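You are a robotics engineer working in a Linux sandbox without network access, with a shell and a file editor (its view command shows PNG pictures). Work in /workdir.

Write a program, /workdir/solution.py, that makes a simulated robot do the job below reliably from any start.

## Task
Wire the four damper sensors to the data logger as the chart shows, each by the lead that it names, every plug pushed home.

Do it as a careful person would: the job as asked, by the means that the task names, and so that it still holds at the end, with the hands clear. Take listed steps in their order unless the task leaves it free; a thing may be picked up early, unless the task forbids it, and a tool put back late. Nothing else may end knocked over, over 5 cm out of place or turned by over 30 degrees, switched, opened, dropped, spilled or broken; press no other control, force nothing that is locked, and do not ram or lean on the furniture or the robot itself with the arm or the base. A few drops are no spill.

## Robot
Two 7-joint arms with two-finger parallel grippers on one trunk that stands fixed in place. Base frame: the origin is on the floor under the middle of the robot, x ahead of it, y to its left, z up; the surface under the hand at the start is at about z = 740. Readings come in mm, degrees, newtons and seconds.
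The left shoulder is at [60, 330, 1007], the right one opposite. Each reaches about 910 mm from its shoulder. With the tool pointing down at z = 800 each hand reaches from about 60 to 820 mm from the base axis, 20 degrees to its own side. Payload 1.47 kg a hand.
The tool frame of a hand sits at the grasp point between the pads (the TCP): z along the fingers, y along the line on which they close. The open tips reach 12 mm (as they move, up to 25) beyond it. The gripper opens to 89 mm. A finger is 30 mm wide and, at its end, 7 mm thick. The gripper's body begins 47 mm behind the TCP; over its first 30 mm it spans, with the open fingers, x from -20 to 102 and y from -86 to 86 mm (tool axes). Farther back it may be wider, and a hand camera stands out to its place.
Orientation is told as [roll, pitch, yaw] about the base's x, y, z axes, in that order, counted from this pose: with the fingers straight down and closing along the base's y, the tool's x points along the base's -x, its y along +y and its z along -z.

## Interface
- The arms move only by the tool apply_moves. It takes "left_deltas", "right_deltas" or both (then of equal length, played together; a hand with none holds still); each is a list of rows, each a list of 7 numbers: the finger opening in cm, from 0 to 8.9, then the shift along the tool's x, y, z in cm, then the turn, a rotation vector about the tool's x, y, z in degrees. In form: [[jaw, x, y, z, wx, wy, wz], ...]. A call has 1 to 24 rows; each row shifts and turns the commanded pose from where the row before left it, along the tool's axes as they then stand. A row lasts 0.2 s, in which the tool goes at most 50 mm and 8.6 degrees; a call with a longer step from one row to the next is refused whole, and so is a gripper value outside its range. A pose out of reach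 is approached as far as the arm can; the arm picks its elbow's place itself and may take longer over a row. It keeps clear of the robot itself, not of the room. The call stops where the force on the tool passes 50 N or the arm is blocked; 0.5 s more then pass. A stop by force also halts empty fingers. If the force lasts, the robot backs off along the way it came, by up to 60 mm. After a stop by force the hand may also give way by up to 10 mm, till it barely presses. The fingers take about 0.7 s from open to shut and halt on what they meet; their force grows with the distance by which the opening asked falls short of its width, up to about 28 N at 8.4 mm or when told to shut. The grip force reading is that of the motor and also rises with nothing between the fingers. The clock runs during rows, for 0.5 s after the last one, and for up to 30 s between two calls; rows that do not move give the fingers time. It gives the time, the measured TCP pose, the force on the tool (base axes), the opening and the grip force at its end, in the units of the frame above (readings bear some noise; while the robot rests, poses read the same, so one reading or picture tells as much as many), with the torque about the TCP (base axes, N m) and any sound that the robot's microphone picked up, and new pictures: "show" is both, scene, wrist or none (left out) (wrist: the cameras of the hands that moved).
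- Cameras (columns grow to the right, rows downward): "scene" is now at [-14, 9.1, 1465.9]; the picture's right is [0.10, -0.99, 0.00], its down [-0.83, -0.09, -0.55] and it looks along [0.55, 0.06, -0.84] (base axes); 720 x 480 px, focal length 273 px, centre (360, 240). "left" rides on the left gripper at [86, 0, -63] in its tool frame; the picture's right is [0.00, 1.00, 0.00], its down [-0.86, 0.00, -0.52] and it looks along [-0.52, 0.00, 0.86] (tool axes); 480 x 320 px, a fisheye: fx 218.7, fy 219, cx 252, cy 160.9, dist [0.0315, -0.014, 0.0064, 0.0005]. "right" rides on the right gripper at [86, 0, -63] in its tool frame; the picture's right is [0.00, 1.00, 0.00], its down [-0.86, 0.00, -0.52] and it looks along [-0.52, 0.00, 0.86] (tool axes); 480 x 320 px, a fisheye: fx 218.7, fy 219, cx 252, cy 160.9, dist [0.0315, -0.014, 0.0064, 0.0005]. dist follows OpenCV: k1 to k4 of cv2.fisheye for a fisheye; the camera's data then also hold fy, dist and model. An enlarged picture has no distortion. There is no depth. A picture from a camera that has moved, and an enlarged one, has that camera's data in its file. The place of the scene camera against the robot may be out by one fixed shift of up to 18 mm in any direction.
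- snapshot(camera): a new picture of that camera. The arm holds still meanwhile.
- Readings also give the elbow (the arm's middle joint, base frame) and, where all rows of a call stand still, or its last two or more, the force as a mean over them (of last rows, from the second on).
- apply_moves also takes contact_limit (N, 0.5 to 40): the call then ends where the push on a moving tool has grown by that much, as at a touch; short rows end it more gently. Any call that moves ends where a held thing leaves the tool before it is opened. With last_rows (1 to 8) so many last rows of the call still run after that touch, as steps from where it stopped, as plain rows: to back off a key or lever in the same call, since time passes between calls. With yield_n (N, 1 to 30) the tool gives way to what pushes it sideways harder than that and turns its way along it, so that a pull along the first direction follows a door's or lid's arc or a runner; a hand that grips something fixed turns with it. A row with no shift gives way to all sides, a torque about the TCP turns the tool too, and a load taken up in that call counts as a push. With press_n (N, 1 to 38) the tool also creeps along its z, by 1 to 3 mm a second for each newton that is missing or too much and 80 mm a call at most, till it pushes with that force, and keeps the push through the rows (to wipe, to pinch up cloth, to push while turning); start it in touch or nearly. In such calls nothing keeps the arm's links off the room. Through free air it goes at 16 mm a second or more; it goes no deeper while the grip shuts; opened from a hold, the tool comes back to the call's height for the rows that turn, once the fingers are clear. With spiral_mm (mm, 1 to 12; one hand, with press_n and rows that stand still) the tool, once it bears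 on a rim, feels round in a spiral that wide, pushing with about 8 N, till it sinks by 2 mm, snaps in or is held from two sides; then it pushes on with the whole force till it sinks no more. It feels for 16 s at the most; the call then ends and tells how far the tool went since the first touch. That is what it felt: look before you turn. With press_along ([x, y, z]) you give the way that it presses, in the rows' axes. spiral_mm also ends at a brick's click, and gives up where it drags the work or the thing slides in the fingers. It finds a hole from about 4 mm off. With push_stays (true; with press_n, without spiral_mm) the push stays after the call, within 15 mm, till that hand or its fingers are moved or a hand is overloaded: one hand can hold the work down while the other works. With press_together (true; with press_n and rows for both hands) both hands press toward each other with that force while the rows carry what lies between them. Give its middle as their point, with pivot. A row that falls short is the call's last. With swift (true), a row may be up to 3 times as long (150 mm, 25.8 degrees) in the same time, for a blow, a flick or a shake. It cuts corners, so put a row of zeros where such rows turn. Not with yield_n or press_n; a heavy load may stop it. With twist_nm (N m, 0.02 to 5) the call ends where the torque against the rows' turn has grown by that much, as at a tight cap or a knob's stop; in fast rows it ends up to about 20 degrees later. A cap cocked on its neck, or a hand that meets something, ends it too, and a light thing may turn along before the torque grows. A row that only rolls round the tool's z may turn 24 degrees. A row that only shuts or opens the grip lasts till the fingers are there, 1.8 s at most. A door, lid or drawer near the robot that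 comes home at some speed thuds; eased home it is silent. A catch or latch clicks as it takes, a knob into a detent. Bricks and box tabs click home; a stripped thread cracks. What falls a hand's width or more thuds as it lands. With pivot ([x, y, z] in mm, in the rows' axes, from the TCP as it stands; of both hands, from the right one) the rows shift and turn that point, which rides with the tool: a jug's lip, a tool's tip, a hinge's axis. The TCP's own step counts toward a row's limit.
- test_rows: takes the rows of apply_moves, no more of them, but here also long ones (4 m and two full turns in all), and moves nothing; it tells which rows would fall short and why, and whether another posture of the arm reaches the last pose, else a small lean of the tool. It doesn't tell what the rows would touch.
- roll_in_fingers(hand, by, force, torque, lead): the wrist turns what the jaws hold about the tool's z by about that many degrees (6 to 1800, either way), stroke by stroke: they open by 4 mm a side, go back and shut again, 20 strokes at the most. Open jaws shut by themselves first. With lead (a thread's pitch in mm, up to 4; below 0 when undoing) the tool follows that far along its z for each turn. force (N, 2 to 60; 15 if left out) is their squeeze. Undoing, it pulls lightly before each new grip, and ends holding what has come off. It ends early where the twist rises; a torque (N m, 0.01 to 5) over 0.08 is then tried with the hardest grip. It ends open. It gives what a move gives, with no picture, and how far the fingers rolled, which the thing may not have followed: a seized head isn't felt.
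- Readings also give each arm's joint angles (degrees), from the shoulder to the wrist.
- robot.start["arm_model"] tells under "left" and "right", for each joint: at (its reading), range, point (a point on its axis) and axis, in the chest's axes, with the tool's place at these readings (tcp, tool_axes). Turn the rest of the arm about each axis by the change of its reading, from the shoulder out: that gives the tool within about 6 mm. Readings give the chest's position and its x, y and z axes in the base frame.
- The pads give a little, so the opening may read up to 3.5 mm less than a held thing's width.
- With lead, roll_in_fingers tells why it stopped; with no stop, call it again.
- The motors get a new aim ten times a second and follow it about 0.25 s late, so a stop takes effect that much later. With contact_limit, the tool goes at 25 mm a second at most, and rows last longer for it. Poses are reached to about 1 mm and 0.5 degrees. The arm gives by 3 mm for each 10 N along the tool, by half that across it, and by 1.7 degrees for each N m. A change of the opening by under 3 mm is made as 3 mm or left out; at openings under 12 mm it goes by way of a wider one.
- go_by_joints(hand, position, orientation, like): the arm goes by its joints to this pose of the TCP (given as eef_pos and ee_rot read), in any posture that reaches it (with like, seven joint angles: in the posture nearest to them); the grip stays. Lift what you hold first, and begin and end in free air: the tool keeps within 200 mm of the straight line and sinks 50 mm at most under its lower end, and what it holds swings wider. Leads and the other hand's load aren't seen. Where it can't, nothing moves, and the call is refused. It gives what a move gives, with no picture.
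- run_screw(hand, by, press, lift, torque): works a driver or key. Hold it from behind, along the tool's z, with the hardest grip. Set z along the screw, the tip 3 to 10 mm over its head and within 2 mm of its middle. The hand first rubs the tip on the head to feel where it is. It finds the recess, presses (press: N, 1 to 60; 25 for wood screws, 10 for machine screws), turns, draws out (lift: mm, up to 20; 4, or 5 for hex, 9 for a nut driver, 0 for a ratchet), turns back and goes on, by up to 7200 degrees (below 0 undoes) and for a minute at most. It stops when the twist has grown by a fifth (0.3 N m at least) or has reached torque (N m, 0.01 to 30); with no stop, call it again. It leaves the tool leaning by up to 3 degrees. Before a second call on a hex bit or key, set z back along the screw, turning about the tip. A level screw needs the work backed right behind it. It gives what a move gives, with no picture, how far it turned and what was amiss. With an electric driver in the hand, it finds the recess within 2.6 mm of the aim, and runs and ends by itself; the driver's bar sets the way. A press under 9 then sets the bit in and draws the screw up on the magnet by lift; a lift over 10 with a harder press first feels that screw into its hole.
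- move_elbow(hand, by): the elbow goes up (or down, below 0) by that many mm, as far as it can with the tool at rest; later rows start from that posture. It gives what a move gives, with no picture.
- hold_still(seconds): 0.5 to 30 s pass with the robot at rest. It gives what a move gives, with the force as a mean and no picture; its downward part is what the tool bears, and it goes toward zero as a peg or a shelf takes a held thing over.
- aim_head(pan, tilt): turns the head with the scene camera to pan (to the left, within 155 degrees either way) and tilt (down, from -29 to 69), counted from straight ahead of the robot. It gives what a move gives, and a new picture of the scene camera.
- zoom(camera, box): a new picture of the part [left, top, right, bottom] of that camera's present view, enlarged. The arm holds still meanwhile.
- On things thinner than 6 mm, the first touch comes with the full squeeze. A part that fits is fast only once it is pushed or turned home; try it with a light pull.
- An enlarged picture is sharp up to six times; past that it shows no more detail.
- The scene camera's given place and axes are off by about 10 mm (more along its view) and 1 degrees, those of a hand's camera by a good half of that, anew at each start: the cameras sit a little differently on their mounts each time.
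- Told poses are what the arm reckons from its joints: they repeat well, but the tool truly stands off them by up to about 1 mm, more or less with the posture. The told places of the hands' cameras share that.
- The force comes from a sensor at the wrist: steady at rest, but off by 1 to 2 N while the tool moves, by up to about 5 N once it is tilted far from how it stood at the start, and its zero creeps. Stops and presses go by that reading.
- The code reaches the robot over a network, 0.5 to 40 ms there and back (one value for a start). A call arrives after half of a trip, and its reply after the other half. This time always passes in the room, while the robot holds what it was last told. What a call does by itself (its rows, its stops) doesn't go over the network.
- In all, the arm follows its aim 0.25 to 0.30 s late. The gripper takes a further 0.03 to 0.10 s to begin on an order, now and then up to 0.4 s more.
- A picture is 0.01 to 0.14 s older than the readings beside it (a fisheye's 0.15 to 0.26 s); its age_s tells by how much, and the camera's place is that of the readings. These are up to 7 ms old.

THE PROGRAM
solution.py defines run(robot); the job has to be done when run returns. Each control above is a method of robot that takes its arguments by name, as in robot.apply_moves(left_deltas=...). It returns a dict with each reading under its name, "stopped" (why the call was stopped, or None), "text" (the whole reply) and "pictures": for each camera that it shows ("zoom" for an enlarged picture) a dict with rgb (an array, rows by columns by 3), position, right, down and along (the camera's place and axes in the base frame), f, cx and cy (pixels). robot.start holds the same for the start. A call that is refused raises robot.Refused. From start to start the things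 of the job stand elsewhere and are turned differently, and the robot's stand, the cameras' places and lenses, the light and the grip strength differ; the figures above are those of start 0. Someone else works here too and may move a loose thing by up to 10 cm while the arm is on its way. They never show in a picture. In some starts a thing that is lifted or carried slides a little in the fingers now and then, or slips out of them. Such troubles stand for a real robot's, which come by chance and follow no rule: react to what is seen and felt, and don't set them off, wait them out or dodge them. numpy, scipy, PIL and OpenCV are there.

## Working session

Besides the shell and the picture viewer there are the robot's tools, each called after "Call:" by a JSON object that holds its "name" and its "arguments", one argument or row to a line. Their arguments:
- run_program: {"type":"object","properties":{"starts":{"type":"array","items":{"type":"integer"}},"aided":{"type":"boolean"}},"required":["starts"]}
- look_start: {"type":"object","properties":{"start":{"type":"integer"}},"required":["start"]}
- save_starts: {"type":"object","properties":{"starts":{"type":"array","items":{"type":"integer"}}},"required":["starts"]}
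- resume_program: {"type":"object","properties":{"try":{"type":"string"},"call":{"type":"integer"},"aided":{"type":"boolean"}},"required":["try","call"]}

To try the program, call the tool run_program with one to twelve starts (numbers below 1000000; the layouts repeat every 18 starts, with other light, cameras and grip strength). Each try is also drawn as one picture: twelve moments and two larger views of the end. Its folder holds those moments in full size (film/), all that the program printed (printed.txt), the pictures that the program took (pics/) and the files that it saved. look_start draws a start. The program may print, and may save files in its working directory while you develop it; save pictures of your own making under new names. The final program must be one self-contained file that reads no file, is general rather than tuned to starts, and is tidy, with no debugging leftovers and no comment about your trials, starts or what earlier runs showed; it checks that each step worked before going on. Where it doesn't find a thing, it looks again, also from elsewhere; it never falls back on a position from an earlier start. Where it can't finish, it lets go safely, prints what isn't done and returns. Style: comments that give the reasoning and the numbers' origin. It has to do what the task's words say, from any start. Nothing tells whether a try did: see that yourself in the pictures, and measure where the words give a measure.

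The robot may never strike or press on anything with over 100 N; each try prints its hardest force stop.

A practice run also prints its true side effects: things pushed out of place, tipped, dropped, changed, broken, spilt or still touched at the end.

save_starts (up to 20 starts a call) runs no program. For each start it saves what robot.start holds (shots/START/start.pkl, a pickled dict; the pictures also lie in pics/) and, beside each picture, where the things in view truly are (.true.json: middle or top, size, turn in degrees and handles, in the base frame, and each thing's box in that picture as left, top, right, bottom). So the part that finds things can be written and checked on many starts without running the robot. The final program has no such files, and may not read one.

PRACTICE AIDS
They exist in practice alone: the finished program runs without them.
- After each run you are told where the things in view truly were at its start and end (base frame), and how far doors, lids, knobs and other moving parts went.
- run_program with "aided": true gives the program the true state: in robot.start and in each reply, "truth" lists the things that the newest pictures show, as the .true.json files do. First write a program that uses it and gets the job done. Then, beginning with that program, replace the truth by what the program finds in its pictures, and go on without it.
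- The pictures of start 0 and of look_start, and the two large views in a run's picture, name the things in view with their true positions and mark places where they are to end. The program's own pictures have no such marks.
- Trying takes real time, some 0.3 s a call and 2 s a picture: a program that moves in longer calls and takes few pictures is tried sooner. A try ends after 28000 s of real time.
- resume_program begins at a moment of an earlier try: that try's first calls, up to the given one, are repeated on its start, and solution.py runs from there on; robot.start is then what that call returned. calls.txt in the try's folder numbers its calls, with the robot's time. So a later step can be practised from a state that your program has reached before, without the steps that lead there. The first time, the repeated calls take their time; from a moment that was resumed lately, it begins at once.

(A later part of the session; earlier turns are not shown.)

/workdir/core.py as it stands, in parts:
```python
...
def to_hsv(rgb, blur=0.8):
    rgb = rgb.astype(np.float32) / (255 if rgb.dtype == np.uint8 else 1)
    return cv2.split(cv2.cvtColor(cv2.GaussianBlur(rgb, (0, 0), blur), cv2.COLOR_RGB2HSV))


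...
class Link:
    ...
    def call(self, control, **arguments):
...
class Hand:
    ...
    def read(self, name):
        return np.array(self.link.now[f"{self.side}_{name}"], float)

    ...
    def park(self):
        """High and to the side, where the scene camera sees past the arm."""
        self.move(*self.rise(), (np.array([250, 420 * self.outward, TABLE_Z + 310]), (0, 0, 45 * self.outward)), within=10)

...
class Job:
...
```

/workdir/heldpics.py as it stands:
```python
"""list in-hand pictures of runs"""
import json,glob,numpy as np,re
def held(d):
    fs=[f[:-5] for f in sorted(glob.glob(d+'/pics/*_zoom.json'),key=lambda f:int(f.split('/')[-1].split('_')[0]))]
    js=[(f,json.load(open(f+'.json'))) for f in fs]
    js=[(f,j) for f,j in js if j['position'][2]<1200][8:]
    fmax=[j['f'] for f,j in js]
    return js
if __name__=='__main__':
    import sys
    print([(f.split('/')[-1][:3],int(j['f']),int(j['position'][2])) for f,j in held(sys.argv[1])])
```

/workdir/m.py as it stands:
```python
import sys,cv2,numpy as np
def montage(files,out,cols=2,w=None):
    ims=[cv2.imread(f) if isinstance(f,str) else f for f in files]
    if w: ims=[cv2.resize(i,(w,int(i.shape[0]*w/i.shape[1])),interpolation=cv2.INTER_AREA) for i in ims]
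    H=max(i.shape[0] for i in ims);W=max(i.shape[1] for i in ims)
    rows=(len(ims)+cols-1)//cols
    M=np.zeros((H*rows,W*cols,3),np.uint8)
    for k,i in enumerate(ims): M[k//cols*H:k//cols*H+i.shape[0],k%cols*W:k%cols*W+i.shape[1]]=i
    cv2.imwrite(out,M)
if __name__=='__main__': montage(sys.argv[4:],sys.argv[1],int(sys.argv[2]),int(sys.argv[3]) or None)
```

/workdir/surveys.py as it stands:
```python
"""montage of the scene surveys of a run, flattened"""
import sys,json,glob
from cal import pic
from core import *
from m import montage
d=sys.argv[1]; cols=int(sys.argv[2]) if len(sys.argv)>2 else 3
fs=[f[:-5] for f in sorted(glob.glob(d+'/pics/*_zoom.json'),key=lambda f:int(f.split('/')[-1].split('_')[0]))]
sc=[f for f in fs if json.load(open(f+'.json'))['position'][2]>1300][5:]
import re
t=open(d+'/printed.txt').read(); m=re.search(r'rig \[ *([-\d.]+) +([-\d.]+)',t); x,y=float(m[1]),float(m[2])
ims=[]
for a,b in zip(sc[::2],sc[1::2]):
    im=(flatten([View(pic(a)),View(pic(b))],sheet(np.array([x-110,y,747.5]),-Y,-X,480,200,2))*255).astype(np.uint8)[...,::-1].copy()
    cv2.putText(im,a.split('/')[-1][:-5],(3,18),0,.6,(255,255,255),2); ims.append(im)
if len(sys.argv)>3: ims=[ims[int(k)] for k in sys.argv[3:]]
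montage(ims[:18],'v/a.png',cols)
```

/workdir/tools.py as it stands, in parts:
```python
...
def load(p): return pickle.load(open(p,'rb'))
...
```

```bash
cd /workdir; grep -n "held.*blue" runs/016_start*/printed.txt | cut -c1-110; python3 heldpics.py runs/016_start24 | tr ')' '\n' | tail -22 | tr '\n' ' '; python3 surveys.py runs/016_start27 2 0 3 6 9
```

```text
runs/016_start18/printed.txt:122:      held 0.84 cov 0.00 [-8.7 -0.6 18.6] (-1.8) blue [ 353.8 -310.9  841.8] 
runs/016_start18/printed.txt:125:      held 0.88 cov 0.00 [-10.2  -0.2  18.6] (-1.9) blue [483.5 -42.8 776.8] 
runs/016_start18/printed.txt:135:      held 0.89 cov 0.00 [-9.4  0.3 18.4] (-2.4) blue [492.2 -42.6 785.3] d 1
runs/016_start18/printed.txt:154:      held 0.55 cov 0.00 [-8.4  0.3 23.2] (1.8) blue [455.  222.6 837.3] d 54
runs/016_start18/printed.txt:157:      held 0.72 cov 0.00 [-7.7  0.  22.5] (1.7) blue [483.6 280.1 778.9] d 26
runs/016_start18/printed.txt:167:      held 0.63 cov 0.00 [-7.8  0.1 22.5] (1.9) blue [492.7 280.1 785.6] d 17
runs/016_start20/printed.txt:189:      held 0.61 cov 0.00 [-7.1  0.2 18.4] (-1.6) blue [340.8 362.  842.3] d 1
runs/016_start20/printed.txt:192:      held 0.59 cov 0.00 [-7.1 -0.3 18.3] (-3.1) blue [483.7 230.2 776.4] d 2
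runs/016_start20/printed.txt:202:      held 0.66 cov 0.00 [-5.3  0.1 18.6] (-4.0) blue [492.5 229.9 783.9] d 1
runs/016_start20/printed.txt:252:      held 0.66 cov 0.00 [-8.3  0.6 23. ] (-2.2) blue [ 360.8 -160.6  837.4] 
runs/016_start20/printed.txt:255:      held 0.95 cov 0.00 [-7.9  0.3 22.3] (-3.3) blue [482.8 -93.6 777.9] d 2
runs/016_start20/printed.txt:265:      held 0.93 cov 0.00 [-7.6  0.1 21.7] (-3.9) blue [491.9 -92.4 785.9] d 1
runs/016_start24/printed.txt:230:      held 0.88 cov 0.00 [-6.6  0.9 17.9] (-3.7) blue [ 309.5 -325.1  842.8] 
runs/016_start24/printed.txt:233:      held 0.90 cov 0.00 [-5.7  0.2 18.4] (-2.5) blue [482.9 -43.2 776.4] d 2
runs/016_start24/printed.txt:243:      held 0.92 cov 0.00 [-5.3  0.1 17.9] (-5.1) blue [492.2 -43.  784.9] d 1
runs/016_start24/printed.txt:324:      held 0.13 blue [370.8 225.1 840.9] d 137 yaw 34 pitch -1.4 err [ 0.8  0
runs/016_start24/printed.txt:345:      held 0.13 blue [385.8 287.8 840.2] d 122 yaw 36 pitch -4.7 err [ 2.8  2
runs/016_start24/printed.txt:365:      held 0.16 blue [383.8 286.  837.2] d 124 yaw 34 pitch -3.1 err [ 0.8  1
runs/016_start24/printed.txt:386:      held 0.14 blue [383.1 285.7 838.3] d 125 yaw 34 pitch -2.4 err [ 0.1 -0
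runs/016_start24/printed.txt:407:      held 0.11 blue [383.2 286.4 837.6] d 124 yaw 34 pitch -0.9 err [ 0.2  0
runs/016_start24/printed.txt:428:      held 0.14 blue [383.3 284.7 841.8] d 124 yaw 34 pitch -1.2 err [-0.7 -0
runs/016_start24/printed.txt:448:      held 0.15 blue [383.9 286.9 837.6] d 124 yaw 34 pitch -1.4 err [ 0.9 -0
runs/016_start24/printed.txt:469:      held 0.18 blue [382.9 286.3 837.6] d 125 yaw 34 pitch -1.4 err [-0.1  0
runs/016_start24/printed.txt:490:      held 0.18 blue [384.1 287.1 839. ] d 124 yaw 33 pitch -1.5 err [ 0.1  0
runs/016_start24/printed.txt:511:      held 0.17 blue [384.8 288.8 841. ] d 123 yaw 33 pitch -2.3 err [ 0.8  0
runs/016_start27/printed.txt:173:      held 0.58 cov 0.00 [-6.1  0.9 19.1] (-4.4) blue [324.4 151.8 840.9] d 2
runs/016_start27/printed.txt:176:      held 0.50 cov 0.00 [-6.7  0.1 19.5] (-4.2) blue [533.8 128.7 776. ] d 2
runs/016_start27/printed.txt:186:      held 0.52 cov 0.00 [-6.5  0.1 19.4] (-3.6) blue [543.2 130.  784.9] d 1
runs/016_start29/printed.txt:139:      held 0.98 cov 0.00 [-7.2  1.1 20.1] (-2.8) blue [ 274.7 -199.1  839.6] 
runs/016_start29/printed.txt:142:      held 0.87 cov 0.00 [-5.3  0.5 20. ] (-6.0) blue [432.1 -42.7 776.2] d 2
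runs/016_start29/printed.txt:152:      held 0.91 cov 0.00 [-5.3  0.5 19.9] (-3.9) blue [441.3 -42.6 785.7] d 1
runs/016_start29/printed.txt:238:      held 0.59 cov 0.02 [-7.6 -0.4 24.4] (-1.9) blue [235.9 323.9 837.3] d 2
runs/016_start29/printed.txt:241:      held 0.67 cov 0.00 [-6.5 -0.4 24. ] (-0.5) blue [432.5 280.4 777.4] d 2
runs/016_start29/printed.txt:251:      held 0.66 cov 0.00 [-7.  -0.3 24.7] (-2.4) blue [442.3 280.3 784.2] d 1
runs/016_start30/printed.txt:126:      held 0.99 cov 0.00 [-7.5  0.7 19.2] (-2.3) blue [392.2 382.8 841. ] d 1
runs/016_start30/printed.txt:129:      held 0.67 cov 0.00 [-8.   0.1 19.9] (-3.0) blue [533.4 229.6 775.9] d 2
runs/016_start30/printed.txt:139:      held 0.63 cov 0.00 [-8.4 -0.3 20. ] (-2.9) blue [543.4 230.2 783.7] d 1
runs/016_start30/printed.txt:253:      held 0.90 cov 0.00 [-8.2 -0.  20.4] (-2.2) blue [ 360.4 -192.1  839.5] 
runs/016_start30/printed.txt:256:      held 0.94 cov 0.00 [-8.3  0.3 20.1] (-2.3) blue [532.9 -92.9 777. ] d 2
runs/016_start30/printed.txt:265:      held 0.95 cov 0.00 [-7.3  0.  19.3] (-3.0) blue [541.5 -93.4 784.7] d 1
runs/016_start32/printed.txt:138:      held 0.66 cov 0.00 [-7.8  0.6 19.7] (-1.2) blue [463.9 355.7 840.7] d 9
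runs/016_start32/printed.txt:141:      held 0.71 cov 0.00 [-9.2  0.6 19.1] (-1.9) blue [533.7 229.3 777.2] d 2
runs/016_start32/printed.txt:151:      held 0.68 cov 0.00 [-9.   0.4 19.8] (-2.9) blue [543.4 230.4 783.9] d 1
runs/016_start32/printed.txt:253:      held 0.99 cov 0.00 [-5.7  0.  22.7] (-3.8) blue [ 369.3 -163.1  837.2] 
runs/016_start32/printed.txt:256:      held 0.91 cov 0.00 [-5.7  0.2 22.4] (-3.5) blue [532.6 -93.6 776.5] d 2
runs/016_start32/printed.txt:265:      held 0.90 cov 0.00 [-6.1  0.2 22.5] (-4.0) blue [542.6 -94.  785.2] d 1
, ('434', 621, 921 , ('440', 705, 922 , ('450', 583, 919 , ('452', 615, 921 , ('458', 705, 921 , ('467', 590, 920 , ('469', 615, 921 , ('476', 705, 922 , ('485', 586, 920 , ('487', 611, 921 , ('493', 705, 921 , ('503', 585, 920 , ('505', 615, 921 , ('511', 705, 922 , ('521', 593, 920 , ('523', 616, 921 , ('530', 705, 922 , ('538', 260, 1048 , ('540', 261, 1049 , ('544', 271, 1050 , ('546', 267, 1048 ] 
```

View /workdir/v/a.png

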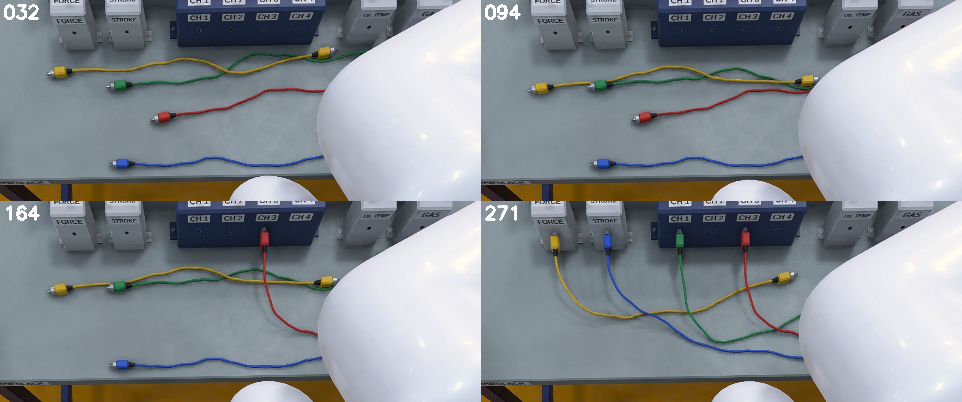

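```bash
cd /workdir; python3 - <<'E'
import pickle,numpy as np,glob
np.set_printoptions(precision=0,suppress=True,linewidth=200)
for n in range(18):
    s=pickle.load(open(f'shots/{n}/start.pkl','rb'))
    print(n,np.array(s['left_joint angles']),np.array(s['left_eef_pos']),np.array(s['right_joint angles']),np.array(s['right_eef_pos']),np.array(s['right_elbow']))
for side in ('left','right'):
    print([ (j['range']) for j in s['arm_model'][side]['joints']] if 'joints' in s['arm_model'][side] else s['arm_model'][side])
E
grep -h -A12 "spiral" runs/01[46]_start*/printed.txt | grep -i "joint" | head; python3 - <<'E'
from m import montage
import cv2
fs=[f'runs/016_start28/pics/{k}_zoom.png' for k in ('023','025','027','049','051','053')]+[f'runs/016_start24/pics/{k}_zoom.png' for k in ('440','530')]
montage(fs,'v/a.png',4,440)
E
```

```text
0 [  67.  -38.  -27.  121.  -16.   94. -136.] [ 336.  201. 1116.] [  28.   -3.    4.  112.    0.   71. -148.] [ 455.  -86. 1017.] [  93. -309. 1302.]
1 [  51.  -17.  -12.  114.   -4.   83. -141.] [ 378.  101. 1088.] [  64.  -29.  -25.  119.  -12.   88. -138.] [ 358. -160. 1103.] [  36. -432. 1286.]
2 [  61.  -25.  -22.  116.   -9.   87. -139.] [ 364.  144. 1107.] [  64.  -32.  -25.  119.  -13.   90. -138.] [ 351. -173. 1112.] [  30. -441. 1282.]
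3 [  28.   -4.    2.  113.    0.   71. -149.] [ 453.   95. 1017.] [  81.  -31.  -46.  118.  -22.   85. -139.] [ 417. -199. 1070.] [  78. -455. 1277.]
4 [  72.  -26.  -43.  126.  -18.   74. -143.] [ 420.  192. 1016.] [  55.  -19.  -17.  112.   -5.   86. -140.] [ 375. -115. 1109.] [  44. -379. 1300.]
5 [  61.  -26.  -23.  118.  -10.   86. -139.] [ 364.  142. 1095.] [  78.  -37.  -43.  118.  -24.   90. -139.] [ 400. -232. 1091.] [  63. -481. 1264.]
6 [  67.  -32.  -49.  120.  -24.   83. -154.] [ 443.  305. 1054.] [  28.   -3.    4.  108.    0.   74. -148.] [ 456.  -84. 1038.] [  93. -309. 1302.]
7 [  49.  -20.  -12.  113.   -4.   86. -142.] [ 373.  121. 1107.] [  54.  -20.  -16.  115.   -6.   85. -141.] [ 373. -119. 1098.] [  40. -383. 1299.]
8 [  75.  -15.  -44.  117.  -10.   74. -144.] [ 441.  140. 1031.] [  83.  -27.  -49.  116.  -20.   82. -139.] [ 427. -178. 1065.] [  88. -435. 1284.]
9 [  34.   -9.    6.  113.    1.   76. -140.] [ 389.   51. 1050.] [  72.  -46.  -41.  127.  -28.   91. -139.] [ 377. -268. 1065.] [  38. -515. 1239.]
10 [  70.  -25.  -56.  118.  -21.   77. -159.] [ 475.  308. 1031.] [  27.   -3.    4.  109.    0.   74. -149.] [ 454.  -88. 1036.] [  90. -310. 1302.]
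11 [  54.  -28.  -42.  127.  -19.   76. -160.] [ 434.  314. 1025.] [  47.  -15.   -9.  109.   -2.   85. -141.] [ 381.  -90. 1107.] [  49. -353. 1304.]
12 [  38.  -21.  -16.  127.   -6.   73. -155.] [ 416.  204. 1027.] [  62.  -26.  -23.  115.  -10.   89. -139.] [ 362. -149. 1117.] [  38. -416. 1291.]
13 [  62.  -28.  -23.  115.  -10.   90. -139.] [ 359.  156. 1119.] [  59.  -21.  -20.  112.   -7.   88. -140.] [ 372. -123. 1117.] [  45. -389. 1298.]
14 [  59.  -21.  -20.  112.   -7.   88. -140.] [ 371.  126. 1116.] [  72.  -14.  -41.  117.   -9.   74. -146.] [ 442. -139. 1030.] [  84. -369. 1301.]
15 [  53.  -23.  -16.  115.   -6.   88. -142.] [ 366.  138. 1111.] [  80.  -33.  -47.  123.  -24.   82. -138.] [ 414. -207. 1045.] [  75. -466. 1271.]
16 [  34.  -10.    5.  111.    1.   79. -141.] [ 388.   55. 1067.] [  69.  -55.  -34.  123.  -28.  105. -140.] [ 333. -321. 1119.] [  11. -541. 1211.]
17 [  55.  -20.  -17.  117.   -6.   83. -140.] [ 373.  118. 1085.] [  77.  -38.  -44.  125.  -26.   85. -139.] [ 401. -231. 1051.] [  61. -486. 1261.]
{'at': [54.73, -20.4, -16.8, 117.0, -5.81, 82.63, -140.35], 'range': [[-175.0, 175.0], [-116.0, 118.0], [-175.0, 175.0], [-3.0, 181.0], [-175.0, 175.0], [-95.0, 178.0], [-175.0, 175.0]], 'point': [[60.0, 330.0, 0.0], [60.0, 330.0, 0.0], [1.0, 413.4, 274.6], [40.6, 383.7, 292.1], [314.7, 166.6, 324.7], [314.7, 166.6, 324.7], [373.2, 118.0, 227.7]], 'axis': [[0.0, 0.0, -1.0], [0.8164, 0.5775, 0.0], [0.2013, -0.2845, -0.9373], [0.6251, 0.774, -0.1007], [-0.7633, 0.6332, 0.1283], [0.6384, 0.7697, -0.0003], [0.0001, 0.0002, 1.0]], 'slides': [False, False, False, False, False, False, False], 'tcp': [373.2, 118.0, 77.9], 'tool_axes': [[-1.0, 0.0004, 0.0001], [0.0004, 1.0, -0.0002], [-0.0001, -0.0002, -1.0]]}
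{'at': [76.57, -38.12, -44.54, 125.24, -25.83, 84.55, -138.58], 'range': [[-175.0, 175.0], [-116.0, 118.0], [-175.0, 175.0], [-3.0, 181.0], [-175.0, 175.0], [-95.0, 178.0], [-175.0, 175.0]], 'point': [[60.0, -330.0, 0.0], [60.0, -330.0, 0.0], [18.0, -505.9, 230.5], [60.6, -485.9, 253.6], [343.5, -281.1, 290.7], [343.5, -281.1, 290.7], [400.6, -230.8, 193.8]], 'axis': [[0.0, 0.0, 1.0], [-0.9726, 0.2323, 0.0], [-0.1434, -0.6005, 0.7867], [-0.5651, 0.7023, 0.433], [0.7463, 0.6588, -0.0945], [-0.6618, 0.7496, -0.0008], [0.0008, -0.0003, -1.0]], 'slides': [False, False, False, False, False, False, False], 'tcp': [400.7, -230.9, 44.0], 'tool_axes': [[-1.0, -0.0003, -0.0008], [-0.0003, 1.0, -0.0003], [0.0008, -0.0003, -1.0]]}
```

View /workdir/v/a.png

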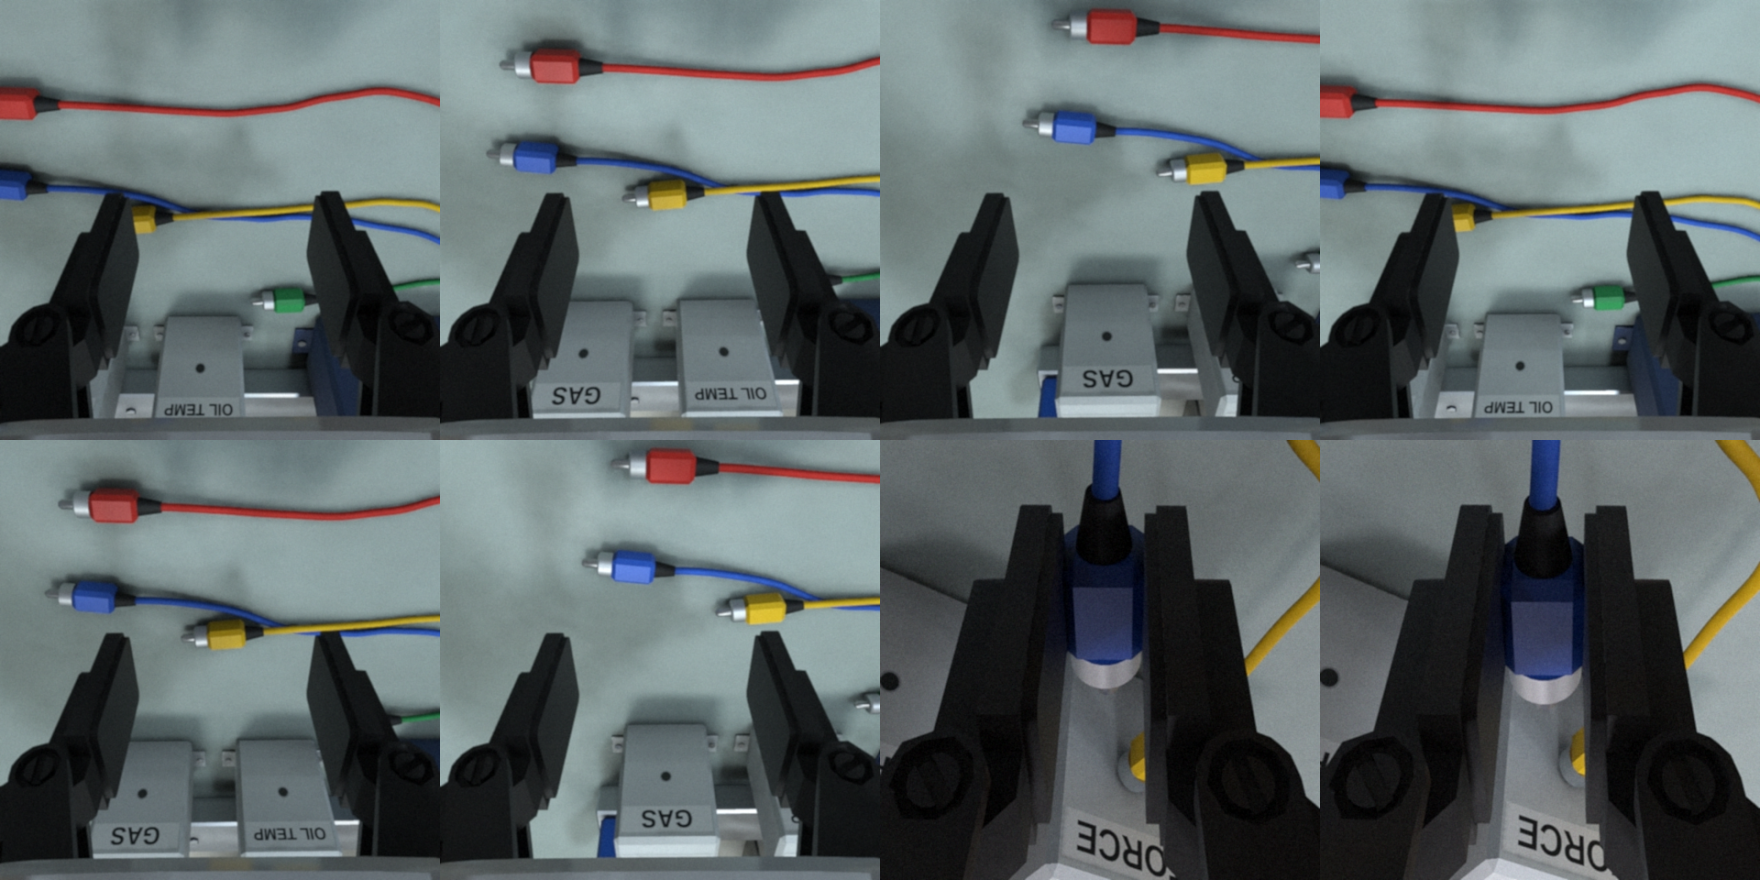

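Call:
{"name": "save_starts", "arguments": {
  "starts": [18,20,24,27,28,29,30,32,36,37,38,39,40,41,42,43,44,45,46,47]
}}

```text
shots/18: start.pkl, pics/000_scene.true.json, pics/000_right.true.json, pics/000_left.true.json
shots/20: start.pkl, pics/000_scene.true.json, pics/000_right.true.json, pics/000_left.true.json
shots/24: start.pkl, pics/000_scene.true.json, pics/000_right.true.json, pics/000_left.true.json
shots/27: start.pkl, pics/000_scene.true.json, pics/000_right.true.json, pics/000_left.true.json
shots/28: start.pkl, pics/000_scene.true.json, pics/000_right.true.json, pics/000_left.true.json
shots/29: start.pkl, pics/000_scene.true.json, pics/000_right.true.json, pics/000_left.true.json
shots/30: start.pkl, pics/000_scene.true.json, pics/000_right.true.json, pics/000_left.true.json
shots/32: start.pkl, pics/000_scene.true.json, pics/000_right.true.json, pics/000_left.true.json
shots/36: start.pkl, pics/000_scene.true.json, pics/000_right.true.json, pics/000_left.true.json
shots/37: start.pkl, pics/000_scene.true.json, pics/000_right.true.json, pics/000_left.true.json
shots/38: start.pkl, pics/000_scene.true.json, pics/000_right.true.json, pics/000_left.true.json
shots/39: start.pkl, pics/000_scene.true.json, pics/000_right.true.json, pics/000_left.true.json
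shots/40: start.pkl, pics/000_scene.true.json, pics/000_right.true.json, pics/000_left.true.json
shots/41: start.pkl, pics/000_scene.true.json, pics/000_right.true.json, pics/000_left.true.json
shots/42: start.pkl, pics/000_scene.true.json, pics/000_right.true.json, pics/000_left.true.json
shots/43: start.pkl, pics/000_scene.true.json, pics/000_right.true.json, pics/000_left.true.json
shots/44: start.pkl, pics/000_scene.true.json, pics/000_right.true.json, pics/000_left.true.json
shots/45: start.pkl, pics/000_scene.true.json, pics/000_right.true.json, pics/000_left.true.json
shots/46: start.pkl, pics/000_scene.true.json, pics/000_right.true.json, pics/000_left.true.json
shots/47: start.pkl, pics/000_scene.true.json, pics/000_right.true.json, pics/000_left.true.json
```

```bash
cd /workdir; python3 - <<'E'
import pickle,numpy as np,glob,cv2
np.set_printoptions(precision=0,suppress=True,linewidth=200)
for n in [18,20,24,27,28,29,30,32,36,37,38,39,40,41,42,43,44,45,46,47]:
    s=pickle.load(open(f'shots/{n}/start.pkl','rb'))
    print(n,np.array(s['left_joint angles']),np.array(s['left_eef_pos']),np.array(s['right_joint angles']),np.array(s['right_eef_pos']),np.array(s['right_elbow']))
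np.set_printoptions(precision=2)
from core import *
for f in ('runs/016_start24/pics/440_zoom.png','runs/014_start0/pics/468_zoom.png','runs/014_start0/pics/328_zoom.png'):
    im=cv2.imread(f)[...,::-1]; h,s,v=to_hsv(im)
    for name,(r,c) in dict(top=(190,243),back=(135,243),sideL=(190,212),sideR=(190,275),finger=(150,165),pad=(200,192),bench=(30,350),collar=(255,245)).items():
        w=np.s_[r-4:r+5,c-4:c+5]; print(f[5:16],name,im[w].mean((0,1)).round(),'h %.0f±%.0f s %.2f v %.2f'%(h[w].mean(),h[w].std(),s[w].mean(),v[w].mean()))
E
```

```text
18 [  33.  -32.  -16.  126.   -8.   85. -160.] [ 377.  268. 1084.] [  60.  -25.  -22.  121.   -9.   83. -139.] [ 366. -141. 1080.] [  36. -410. 1293.]
20 [  61.  -29.  -23.  120.  -11.   87. -139.] [ 358.  160. 1097.] [  81.  -29.  -49.  124.  -22.   77. -139.] [ 422. -189. 1028.] [  82. -447. 1280.]
24 [  83.  -43.  -46.  121.  -29.   91. -135.] [ 398.  236. 1075.] [  60.  -11.  -30.  116.   -6.   74. -148.] [ 443. -133. 1034.] [  77. -352. 1303.]
27 [  42.   -8.  -13.  117.   -2.   71. -150.] [ 447.  121. 1018.] [-68. -38.  48. 120.  27.  88. 153.] [ 430. -334. 1069.] [  38. -175. 1260.]
28 [  76.  -45.  -41.  122.  -28.   94. -138.] [ 382.  262. 1088.] [  42.   12.  -16.   79.    3.   90. -153.] [ 521.  -73. 1114.] [ 150. -267. 1284.]
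29 [ 116.  -50.  -82.   94.  -50.   94. -146.] [ 581.  320. 1024.] [  83.  -23.  -50.  121.  -18.   74. -140.] [ 433. -163. 1022.] [  90. -416. 1290.]
30 [  37.  -24.  -16.  125.   -6.   78. -156.] [ 406.  221. 1053.] [  83.  -24.  -50.  120.  -19.   76. -140.] [ 432. -168. 1032.] [  89. -422. 1289.]
32 [  53.  -28.  -17.  120.   -8.   86. -142.] [ 357.  160. 1098.] [  83.  -18.  -50.  115.  -14.   77. -142.] [ 440. -145. 1048.] [  93. -394. 1296.]
36 [ 104.  -34.  -86.  104.  -35.   81. -155.] [ 553.  334. 1015.] [  39.  -13.   -1.  110.   -0.   82. -142.] [ 385.  -74. 1087.] [  51. -339. 1304.]
37 [  39.  -16.  -15.  122.   -4.   73. -154.] [ 427.  177. 1031.] [  80.  -31.  -45.  116.  -22.   88. -140.] [ 415. -203. 1085.] [  77. -455. 1277.]
38 [  61.  -31.  -23.  119.  -12.   90. -139.] [ 351.  174. 1112.] [  83.  -26.  -48.  115.  -20.   83. -140.] [ 428. -177. 1071.] [  88. -433. 1285.]
39 [  34.  -12.    4.  107.    1.   85. -142.] [ 385.   72. 1103.] [  76.  -40.  -41.  119.  -25.   93. -139.] [ 391. -246. 1098.] [  56. -492. 1257.]
40 [  82.  -47.  -44.  122.  -31.   94. -134.] [ 388.  252. 1081.] [  45.  -15.   -7.  117.   -2.   78. -141.] [ 381.  -89. 1060.] [  46. -354. 1303.]
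41 [  40.  -13.  -14.  117.   -3.   76. -152.] [ 436.  155. 1047.] [  64.  -29.  -25.  119.  -12.   87. -137.] [ 359. -157. 1098.] [  37. -430. 1286.]
42 [  68.  -37.  -46.  128.  -26.   80. -147.] [ 415.  280. 1027.] [  55.  -10.  -25.  112.   -4.   77. -149.] [ 445. -129. 1054.] [  76. -346. 1304.]
43 [  40.  -14.  -14.  116.   -4.   78. -153.] [ 432.  165. 1060.] [  58.  -24.  -20.  117.   -8.   86. -140.] [ 366. -139. 1101.] [  35. -404. 1294.]
44 [  39.  -18.  -15.  123.   -5.   74. -154.] [ 424.  186. 1032.] [  80.  -32.  -45.  115.  -22.   89. -140.] [ 414. -205. 1095.] [  76. -456. 1276.]
45 [  26.    3.    9.  109.   -0.   68. -144.] [460.  48. 994.] [-60. -38.  45. 130.  27.  80. 153.] [ 412. -340. 1022.] [  17. -178. 1259.]
46 [  78.  -50.  -40.  120.  -30.  101. -136.] [ 366.  282. 1110.] [  31.    2.    4.   89.   -0.   88. -145.] [ 459.  -53. 1119.] [ 114. -294. 1297.]
47 [  80.  -52.  -43.  125.  -32.   97. -134.] [ 372.  275. 1077.] [  26.   -3.    5.  111.    0.   72. -148.] [ 455.  -86. 1023.] [  92. -309. 1302.]
016_start24 top [44. 49. 75.] h 231±1 s 0.41 v 0.29
016_start24 back [ 7.  8. 16.] h 239±31 s 0.49 v 0.07
016_start24 sideL [25. 30. 51.] h 230±2 s 0.60 v 0.20
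016_start24 sideR [21. 27. 50.] h 228±3 s 0.65 v 0.19
016_start24 finger [19. 20. 21.] h 215±15 s 0.12 v 0.08
016_start24 pad [13. 14. 25.] h 236±3 s 0.48 v 0.10
016_start24 bench [105. 112. 113.] h 186±6 s 0.07 v 0.44
016_start24 collar [152. 150. 157.] h 254±8 s 0.04 v 0.61
014_start0/ top [21. 30. 58.] h 225±1 s 0.63 v 0.23
014_start0/ back [3. 3. 4.] h 225±60 s 0.30 v 0.02
014_start0/ sideL [ 8. 13. 31.] h 228±3 s 0.81 v 0.12
014_start0/ sideR [12. 18. 39.] h 227±3 s 0.74 v 0.15
014_start0/ finger [19. 22. 25.] h 211±9 s 0.24 v 0.10
014_start0/ pad [14. 17. 28.] h 227±3 s 0.50 v 0.11
014_start0/ bench [128. 147. 152.] h 191±2 s 0.16 v 0.59
014_start0/ collar [106. 114. 125.] h 215±4 s 0.15 v 0.48
014_start0/ top [22. 42. 94.] h 224±0 s 0.76 v 0.37
014_start0/ back [15. 16. 18.] h 216±5 s 0.17 v 0.07
014_start0/ sideL [18. 30. 66.] h 225±0 s 0.72 v 0.26
014_start0/ sideR [ 6. 18. 48.] h 224±1 s 0.86 v 0.19
014_start0/ finger [32. 35. 37.] h 212±4 s 0.15 v 0.15
014_start0/ pad [ 3. 11. 34.] h 224±1 s 0.90 v 0.13
014_start0/ bench [138. 154. 155.] h 186±1 s 0.11 v 0.61
014_start0/ collar [28. 45. 96.] h 225±0 s 0.71 v 0.38
```

View /workdir/runs/016_start27/film.png

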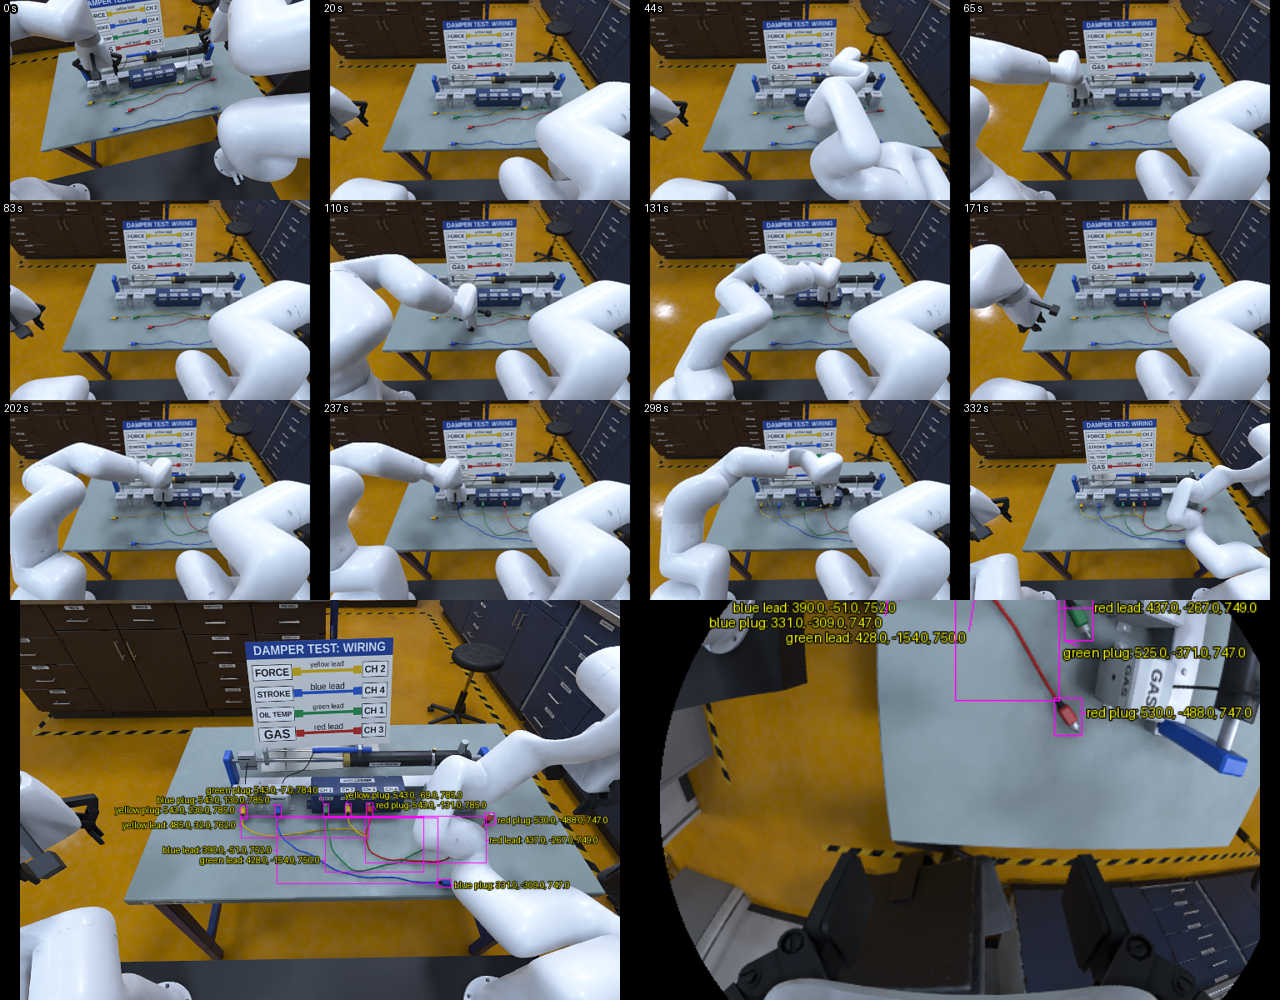

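```bash
cd /workdir; cp core.py solution.py; cat >> solution.py <<'E'


def run(robot):
    np.set_printoptions(precision=0, suppress=True, linewidth=200)
    job = Job(robot)
    for hand in job.hands:
        print(hand.side, "start", hand.read("joint angles"))
        hand.park()
        print(hand.side, "parked", hand.read("joint angles"), hand.read("elbow"))
        try:
            r = job.link.call("go_by_joints", hand=hand.side, position=[250., 420. * hand.outward, 1050.], orientation=[0., 0., 45. * hand.outward],
                          like=[10., -35., -20., 145., -15., 70., -120.])
            print(r["text"][:0], r["stopped"], r["time_s"])
        except Trouble as t:
            print(t)
        print(hand.side, "after", hand.read("joint angles"), hand.read("elbow"), hand.position, hand.angles)
    job.link.call("aim_head", pan=0, tilt=50)
E
```

```text
(no output)
```

Call:
{"name": "run_program", "arguments": {
  "starts": [27,29,18,45],
  "aided": true
}}

```text
start 27: the program ran to its end; ended at 13 s after 7 calls; force stops 0; side effects: none; picture: runs/018_start27/film.png
truly, at the start (base frame, mm): yellow lead middle [522.0, 6.0, 744.0]; yellow plug middle [511.0, 273.0, 747.0], turned -116.0 degrees; yellow plug middle [541.0, -259.0, 748.0], turned -79.0 degrees; blue lead middle [327.0, -119.0, 743.0]; blue plug middle [326.0, 151.0, 747.0], turned -86.0 degrees; blue plug middle [329.0, -388.0, 747.0], turned -96.0 degrees; green lead middle [519.0, -111.0, 743.0]; green plug middle [483.0, 153.0, 747.0], turned -94.0 degrees; green plug middle [545.0, -375.0, 747.0], turned -76.0 degrees; red lead middle [469.0, -198.0, 743.0]; red plug middle [417.0, 67.0, 747.0], turned -75.0 degrees; red plug middle [521.0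, -462.0, 747.0], turned -80.0 degrees; wiring chart middle [845.0, 1.0, 923.0], turned -87.0 degrees
truly, at the end (base frame, mm): yellow lead middle [522.0, 6.0, 744.0]; yellow plug middle [511.0, 273.0, 747.0], turned -116.0 degrees; yellow plug middle [541.0, -259.0, 748.0], turned -79.0 degrees; blue lead middle [327.0, -119.0, 743.0]; blue plug middle [326.0, 151.0, 747.0], turned -86.0 degrees; blue plug middle [329.0, -388.0, 747.0], turned -96.0 degrees; green lead middle [519.0, -111.0, 743.0]; green plug middle [483.0, 153.0, 747.0], turned -94.0 degrees; green plug middle [545.0, -375.0, 747.0], turned -76.0 degrees; red lead middle [469.0, -198.0, 743.0]; red plug middle [417.0, 67.0, 747.0], turned -75.0 degrees; red plug middle [521.0, -462.0, 747.0], turned -80.0 degrees
left start [  42.   -8.  -13.  117.   -2.   71. -150.]
left parked [  14.  -61.  -22.  144.  -19.   95. -134.] [-161.  405. 1191.]
 None 3.5
left after [   2.  -58.  -16.  144.  -13.   92. -142.] [-159.  353. 1207.] [ 250.  420. 1050.] [ 0.  0. 45.]
right start [-68. -38.  48. 120.  27.  88. 153.]
right parked [-82. -68.  28. 142.  27. 102. 160.] [  48.  -75. 1161.]
 None 12.1
right after [   2.  -58.  -16.  144.  -13.   92. -142.] [-160. -354. 1206.] [ 250. -420. 1050.] [  0.   0. -45.]

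start 29: the program ran to its end; ended at 9 s after 7 calls; force stops 0; side effects: none; picture: runs/018_start29/film.png
truly, at the start (base frame, mm): yellow lead middle [335.0, -38.0, 743.0]; yellow plug middle [325.0, 231.0, 747.0], turned -100.0 degrees; yellow plug middle [345.0, -308.0, 747.0], turned -77.0 degrees; blue lead middle [252.0, 70.0, 743.0]; blue plug middle [230.0, 339.0, 747.0], turned -82.0 degrees; blue plug middle [273.0, -199.0, 747.0], turned -92.0 degrees; green lead middle [424.0, 3.0, 743.0]; green plug middle [423.0, 266.0, 747.0], turned -89.0 degrees; green plug middle [386.0, -257.0, 747.0], turned -90.0 degrees; red lead middle [379.0, 113.0, 744.0]; red plug middle [325.0, 377.0, 747.0], turned -71.0 degrees; red plug middle [436.0, -147.0, 748.0], turned -85.0 degrees; wiring chart middle [734.0, 2.0, 923.0], turned -82.0 degrees
truly, at the end (base frame, mm): yellow lead middle [335.0, -38.0, 743.0]; yellow plug middle [325.0, 231.0, 747.0], turned -100.0 degrees; yellow plug middle [345.0, -308.0, 747.0], turned -77.0 degrees; blue lead middle [252.0, 70.0, 743.0]; blue plug middle [230.0, 339.0, 747.0], turned -82.0 degrees; blue plug middle [273.0, -199.0, 747.0], turned -92.0 degrees; green lead middle [424.0, 3.0, 743.0]; green plug middle [423.0, 266.0, 747.0], turned -89.0 degrees; green plug middle [386.0, -257.0, 747.0], turned -90.0 degrees; red lead middle [379.0, 113.0, 744.0]; red plug middle [325.0, 377.0, 747.0], turned -71.0 degrees; red plug middle [436.0, -147.0, 748.0], turned -85.0 degrees
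left start [ 116.  -50.  -82.   94.  -50.   94. -146.]
left parked [  48.  -77.  -32.  141.  -33.  110. -108.] [-103.  554. 1116.]
 None 4.1
left after [   2.  -58.  -16.  144.  -13.   93. -142.] [-160.  353. 1206.] [ 250.  420. 1050.] [ 0. -0. 45.]
right start [  83.  -23.  -50.  121.  -18.   74. -140.]
right parked [  38.  -71.  -30.  142.  -29.  105. -116.] [-131. -513. 1144.]
 None 8.1
right after [   2.  -58.  -16.  144.  -13.   92. -142.] [-160. -352. 1206.] [ 250. -420. 1050.] [  0.  -0. -45.]

start 18: the program ran to its end; ended at 7 s after 7 calls; force stops 0; side effects: none; picture: runs/018_start18/film.png
truly, at the start (base frame, mm): yellow lead middle [405.0, 35.0, 744.0]; yellow plug middle [399.0, 301.0, 747.0], turned -97.0 degrees; yellow plug middle [417.0, -233.0, 747.0], turned -73.0 degrees; blue lead middle [406.0, -58.0, 761.0]; blue plug middle [531.0, 151.0, 839.0], turned 43.0 degrees; blue plug middle [356.0, -314.0, 747.0], turned -118.0 degrees; green lead middle [443.0, 131.0, 744.0]; green plug middle [403.0, 398.0, 747.0], turned -95.0 degrees; green plug middle [482.0, -135.0, 747.0], turned -66.0 degrees; red lead middle [387.0, 104.0, 743.0]; red plug middle [443.0, 366.0, 747.0], turned -97.0 degrees; red plug middle [336.0, -158.0, 747.0], turned -100.0 degrees
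truly, at the end (base frame, mm): yellow lead middle [405.0, 35.0, 744.0]; yellow plug middle [399.0, 301.0, 747.0], turned -97.0 degrees; yellow plug middle [417.0, -233.0, 747.0], turned -73.0 degrees; blue lead middle [406.0, -58.0, 761.0]; blue plug middle [531.0, 151.0, 839.0], turned 43.0 degrees; blue plug middle [356.0, -314.0, 747.0], turned -118.0 degrees; green lead middle [443.0, 131.0, 744.0]; green plug middle [403.0, 398.0, 747.0], turned -95.0 degrees; green plug middle [482.0, -135.0, 747.0], turned -66.0 degrees; red lead middle [387.0, 104.0, 743.0]; red plug middle [443.0, 366.0, 747.0], turned -97.0 degrees; red plug middle [336.0, -158.0, 747.0], turned -100.0 degrees
left start [  33.  -32.  -16.  126.   -8.   85. -160.]
left parked [  10.  -60.  -20.  144.  -17.   94. -137.] [-162.  386. 1198.]
 None 2.9
left after [   2.  -58.  -16.  144.  -13.   92. -142.] [-160.  353. 1206.] [ 250.  420. 1050.] [-0.  0. 45.]
right start [  60.  -25.  -22.  121.   -9.   83. -139.]
right parked [  28.  -66.  -27.  143.  -25.  100. -124.] [-149. -468. 1167.]
 None 6.3
right after [   2.  -58.  -16.  144.  -13.   93. -142.] [-160. -353. 1207.] [ 250. -420. 1050.] [ -0.   0. -45.]

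start 45: the program ran to its end; ended at 13 s after 7 calls; force stops 0; side effects: none; picture: runs/018_start45/film.png
truly, at the start (base frame, mm): yellow lead middle [522.0, 6.0, 744.0]; yellow plug middle [511.0, 273.0, 747.0], turned -116.0 degrees; yellow plug middle [541.0, -259.0, 748.0], turned -79.0 degrees; blue lead middle [328.0, -119.0, 743.0]; blue plug middle [325.0, 151.0, 747.0], turned -86.0 degrees; blue plug middle [329.0, -388.0, 747.0], turned -96.0 degrees; green lead middle [519.0, -111.0, 743.0]; green plug middle [483.0, 153.0, 747.0], turned -94.0 degrees; green plug middle [545.0, -375.0, 747.0], turned -76.0 degrees; red lead middle [469.0, -198.0, 743.0]; red plug middle [417.0, 67.0, 747.0], turned -75.0 degrees; red plug middle [521.0, -462.0, 747.0], turned -80.0 degrees; wiring chart middle [845.0, 1.0, 923.0], turned -87.0 degrees
truly, at the end (base frame, mm): yellow lead middle [522.0, 6.0, 744.0]; yellow plug middle [511.0, 273.0, 747.0], turned -116.0 degrees; yellow plug middle [541.0, -259.0, 748.0], turned -79.0 degrees; blue lead middle [328.0, -119.0, 743.0]; blue plug middle [325.0, 151.0, 747.0], turned -86.0 degrees; blue plug middle [329.0, -388.0, 747.0], turned -96.0 degrees; green lead middle [519.0, -111.0, 743.0]; green plug middle [483.0, 153.0, 747.0], turned -94.0 degrees; green plug middle [545.0, -375.0, 747.0], turned -76.0 degrees; red lead middle [469.0, -198.0, 743.0]; red plug middle [417.0, 67.0, 747.0], turned -75.0 degrees; red plug middle [521.0, -462.0, 747.0], turned -80.0 degrees
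left start [  26.    3.    9.  109.   -0.   68. -144.]
left parked [   1.  -58.  -15.  144.  -13.   92. -142.] [-159.  349. 1207.]
 None 3.6
left after [   2.  -58.  -16.  144.  -13.   92. -142.] [-160.  353. 1206.] [ 250.  420. 1049.] [ 0.  0. 45.]
right start [-60. -38.  45. 130.  27.  80. 153.]
right parked [-82. -68.  28. 143.  26. 101. 161.] [  47.  -75. 1161.]
 None 12.2
right after [   2.  -58.  -16.  144.  -13.   92. -142.] [-160. -354. 1206.] [ 250. -420. 1050.] [  0.   0. -45.]
```

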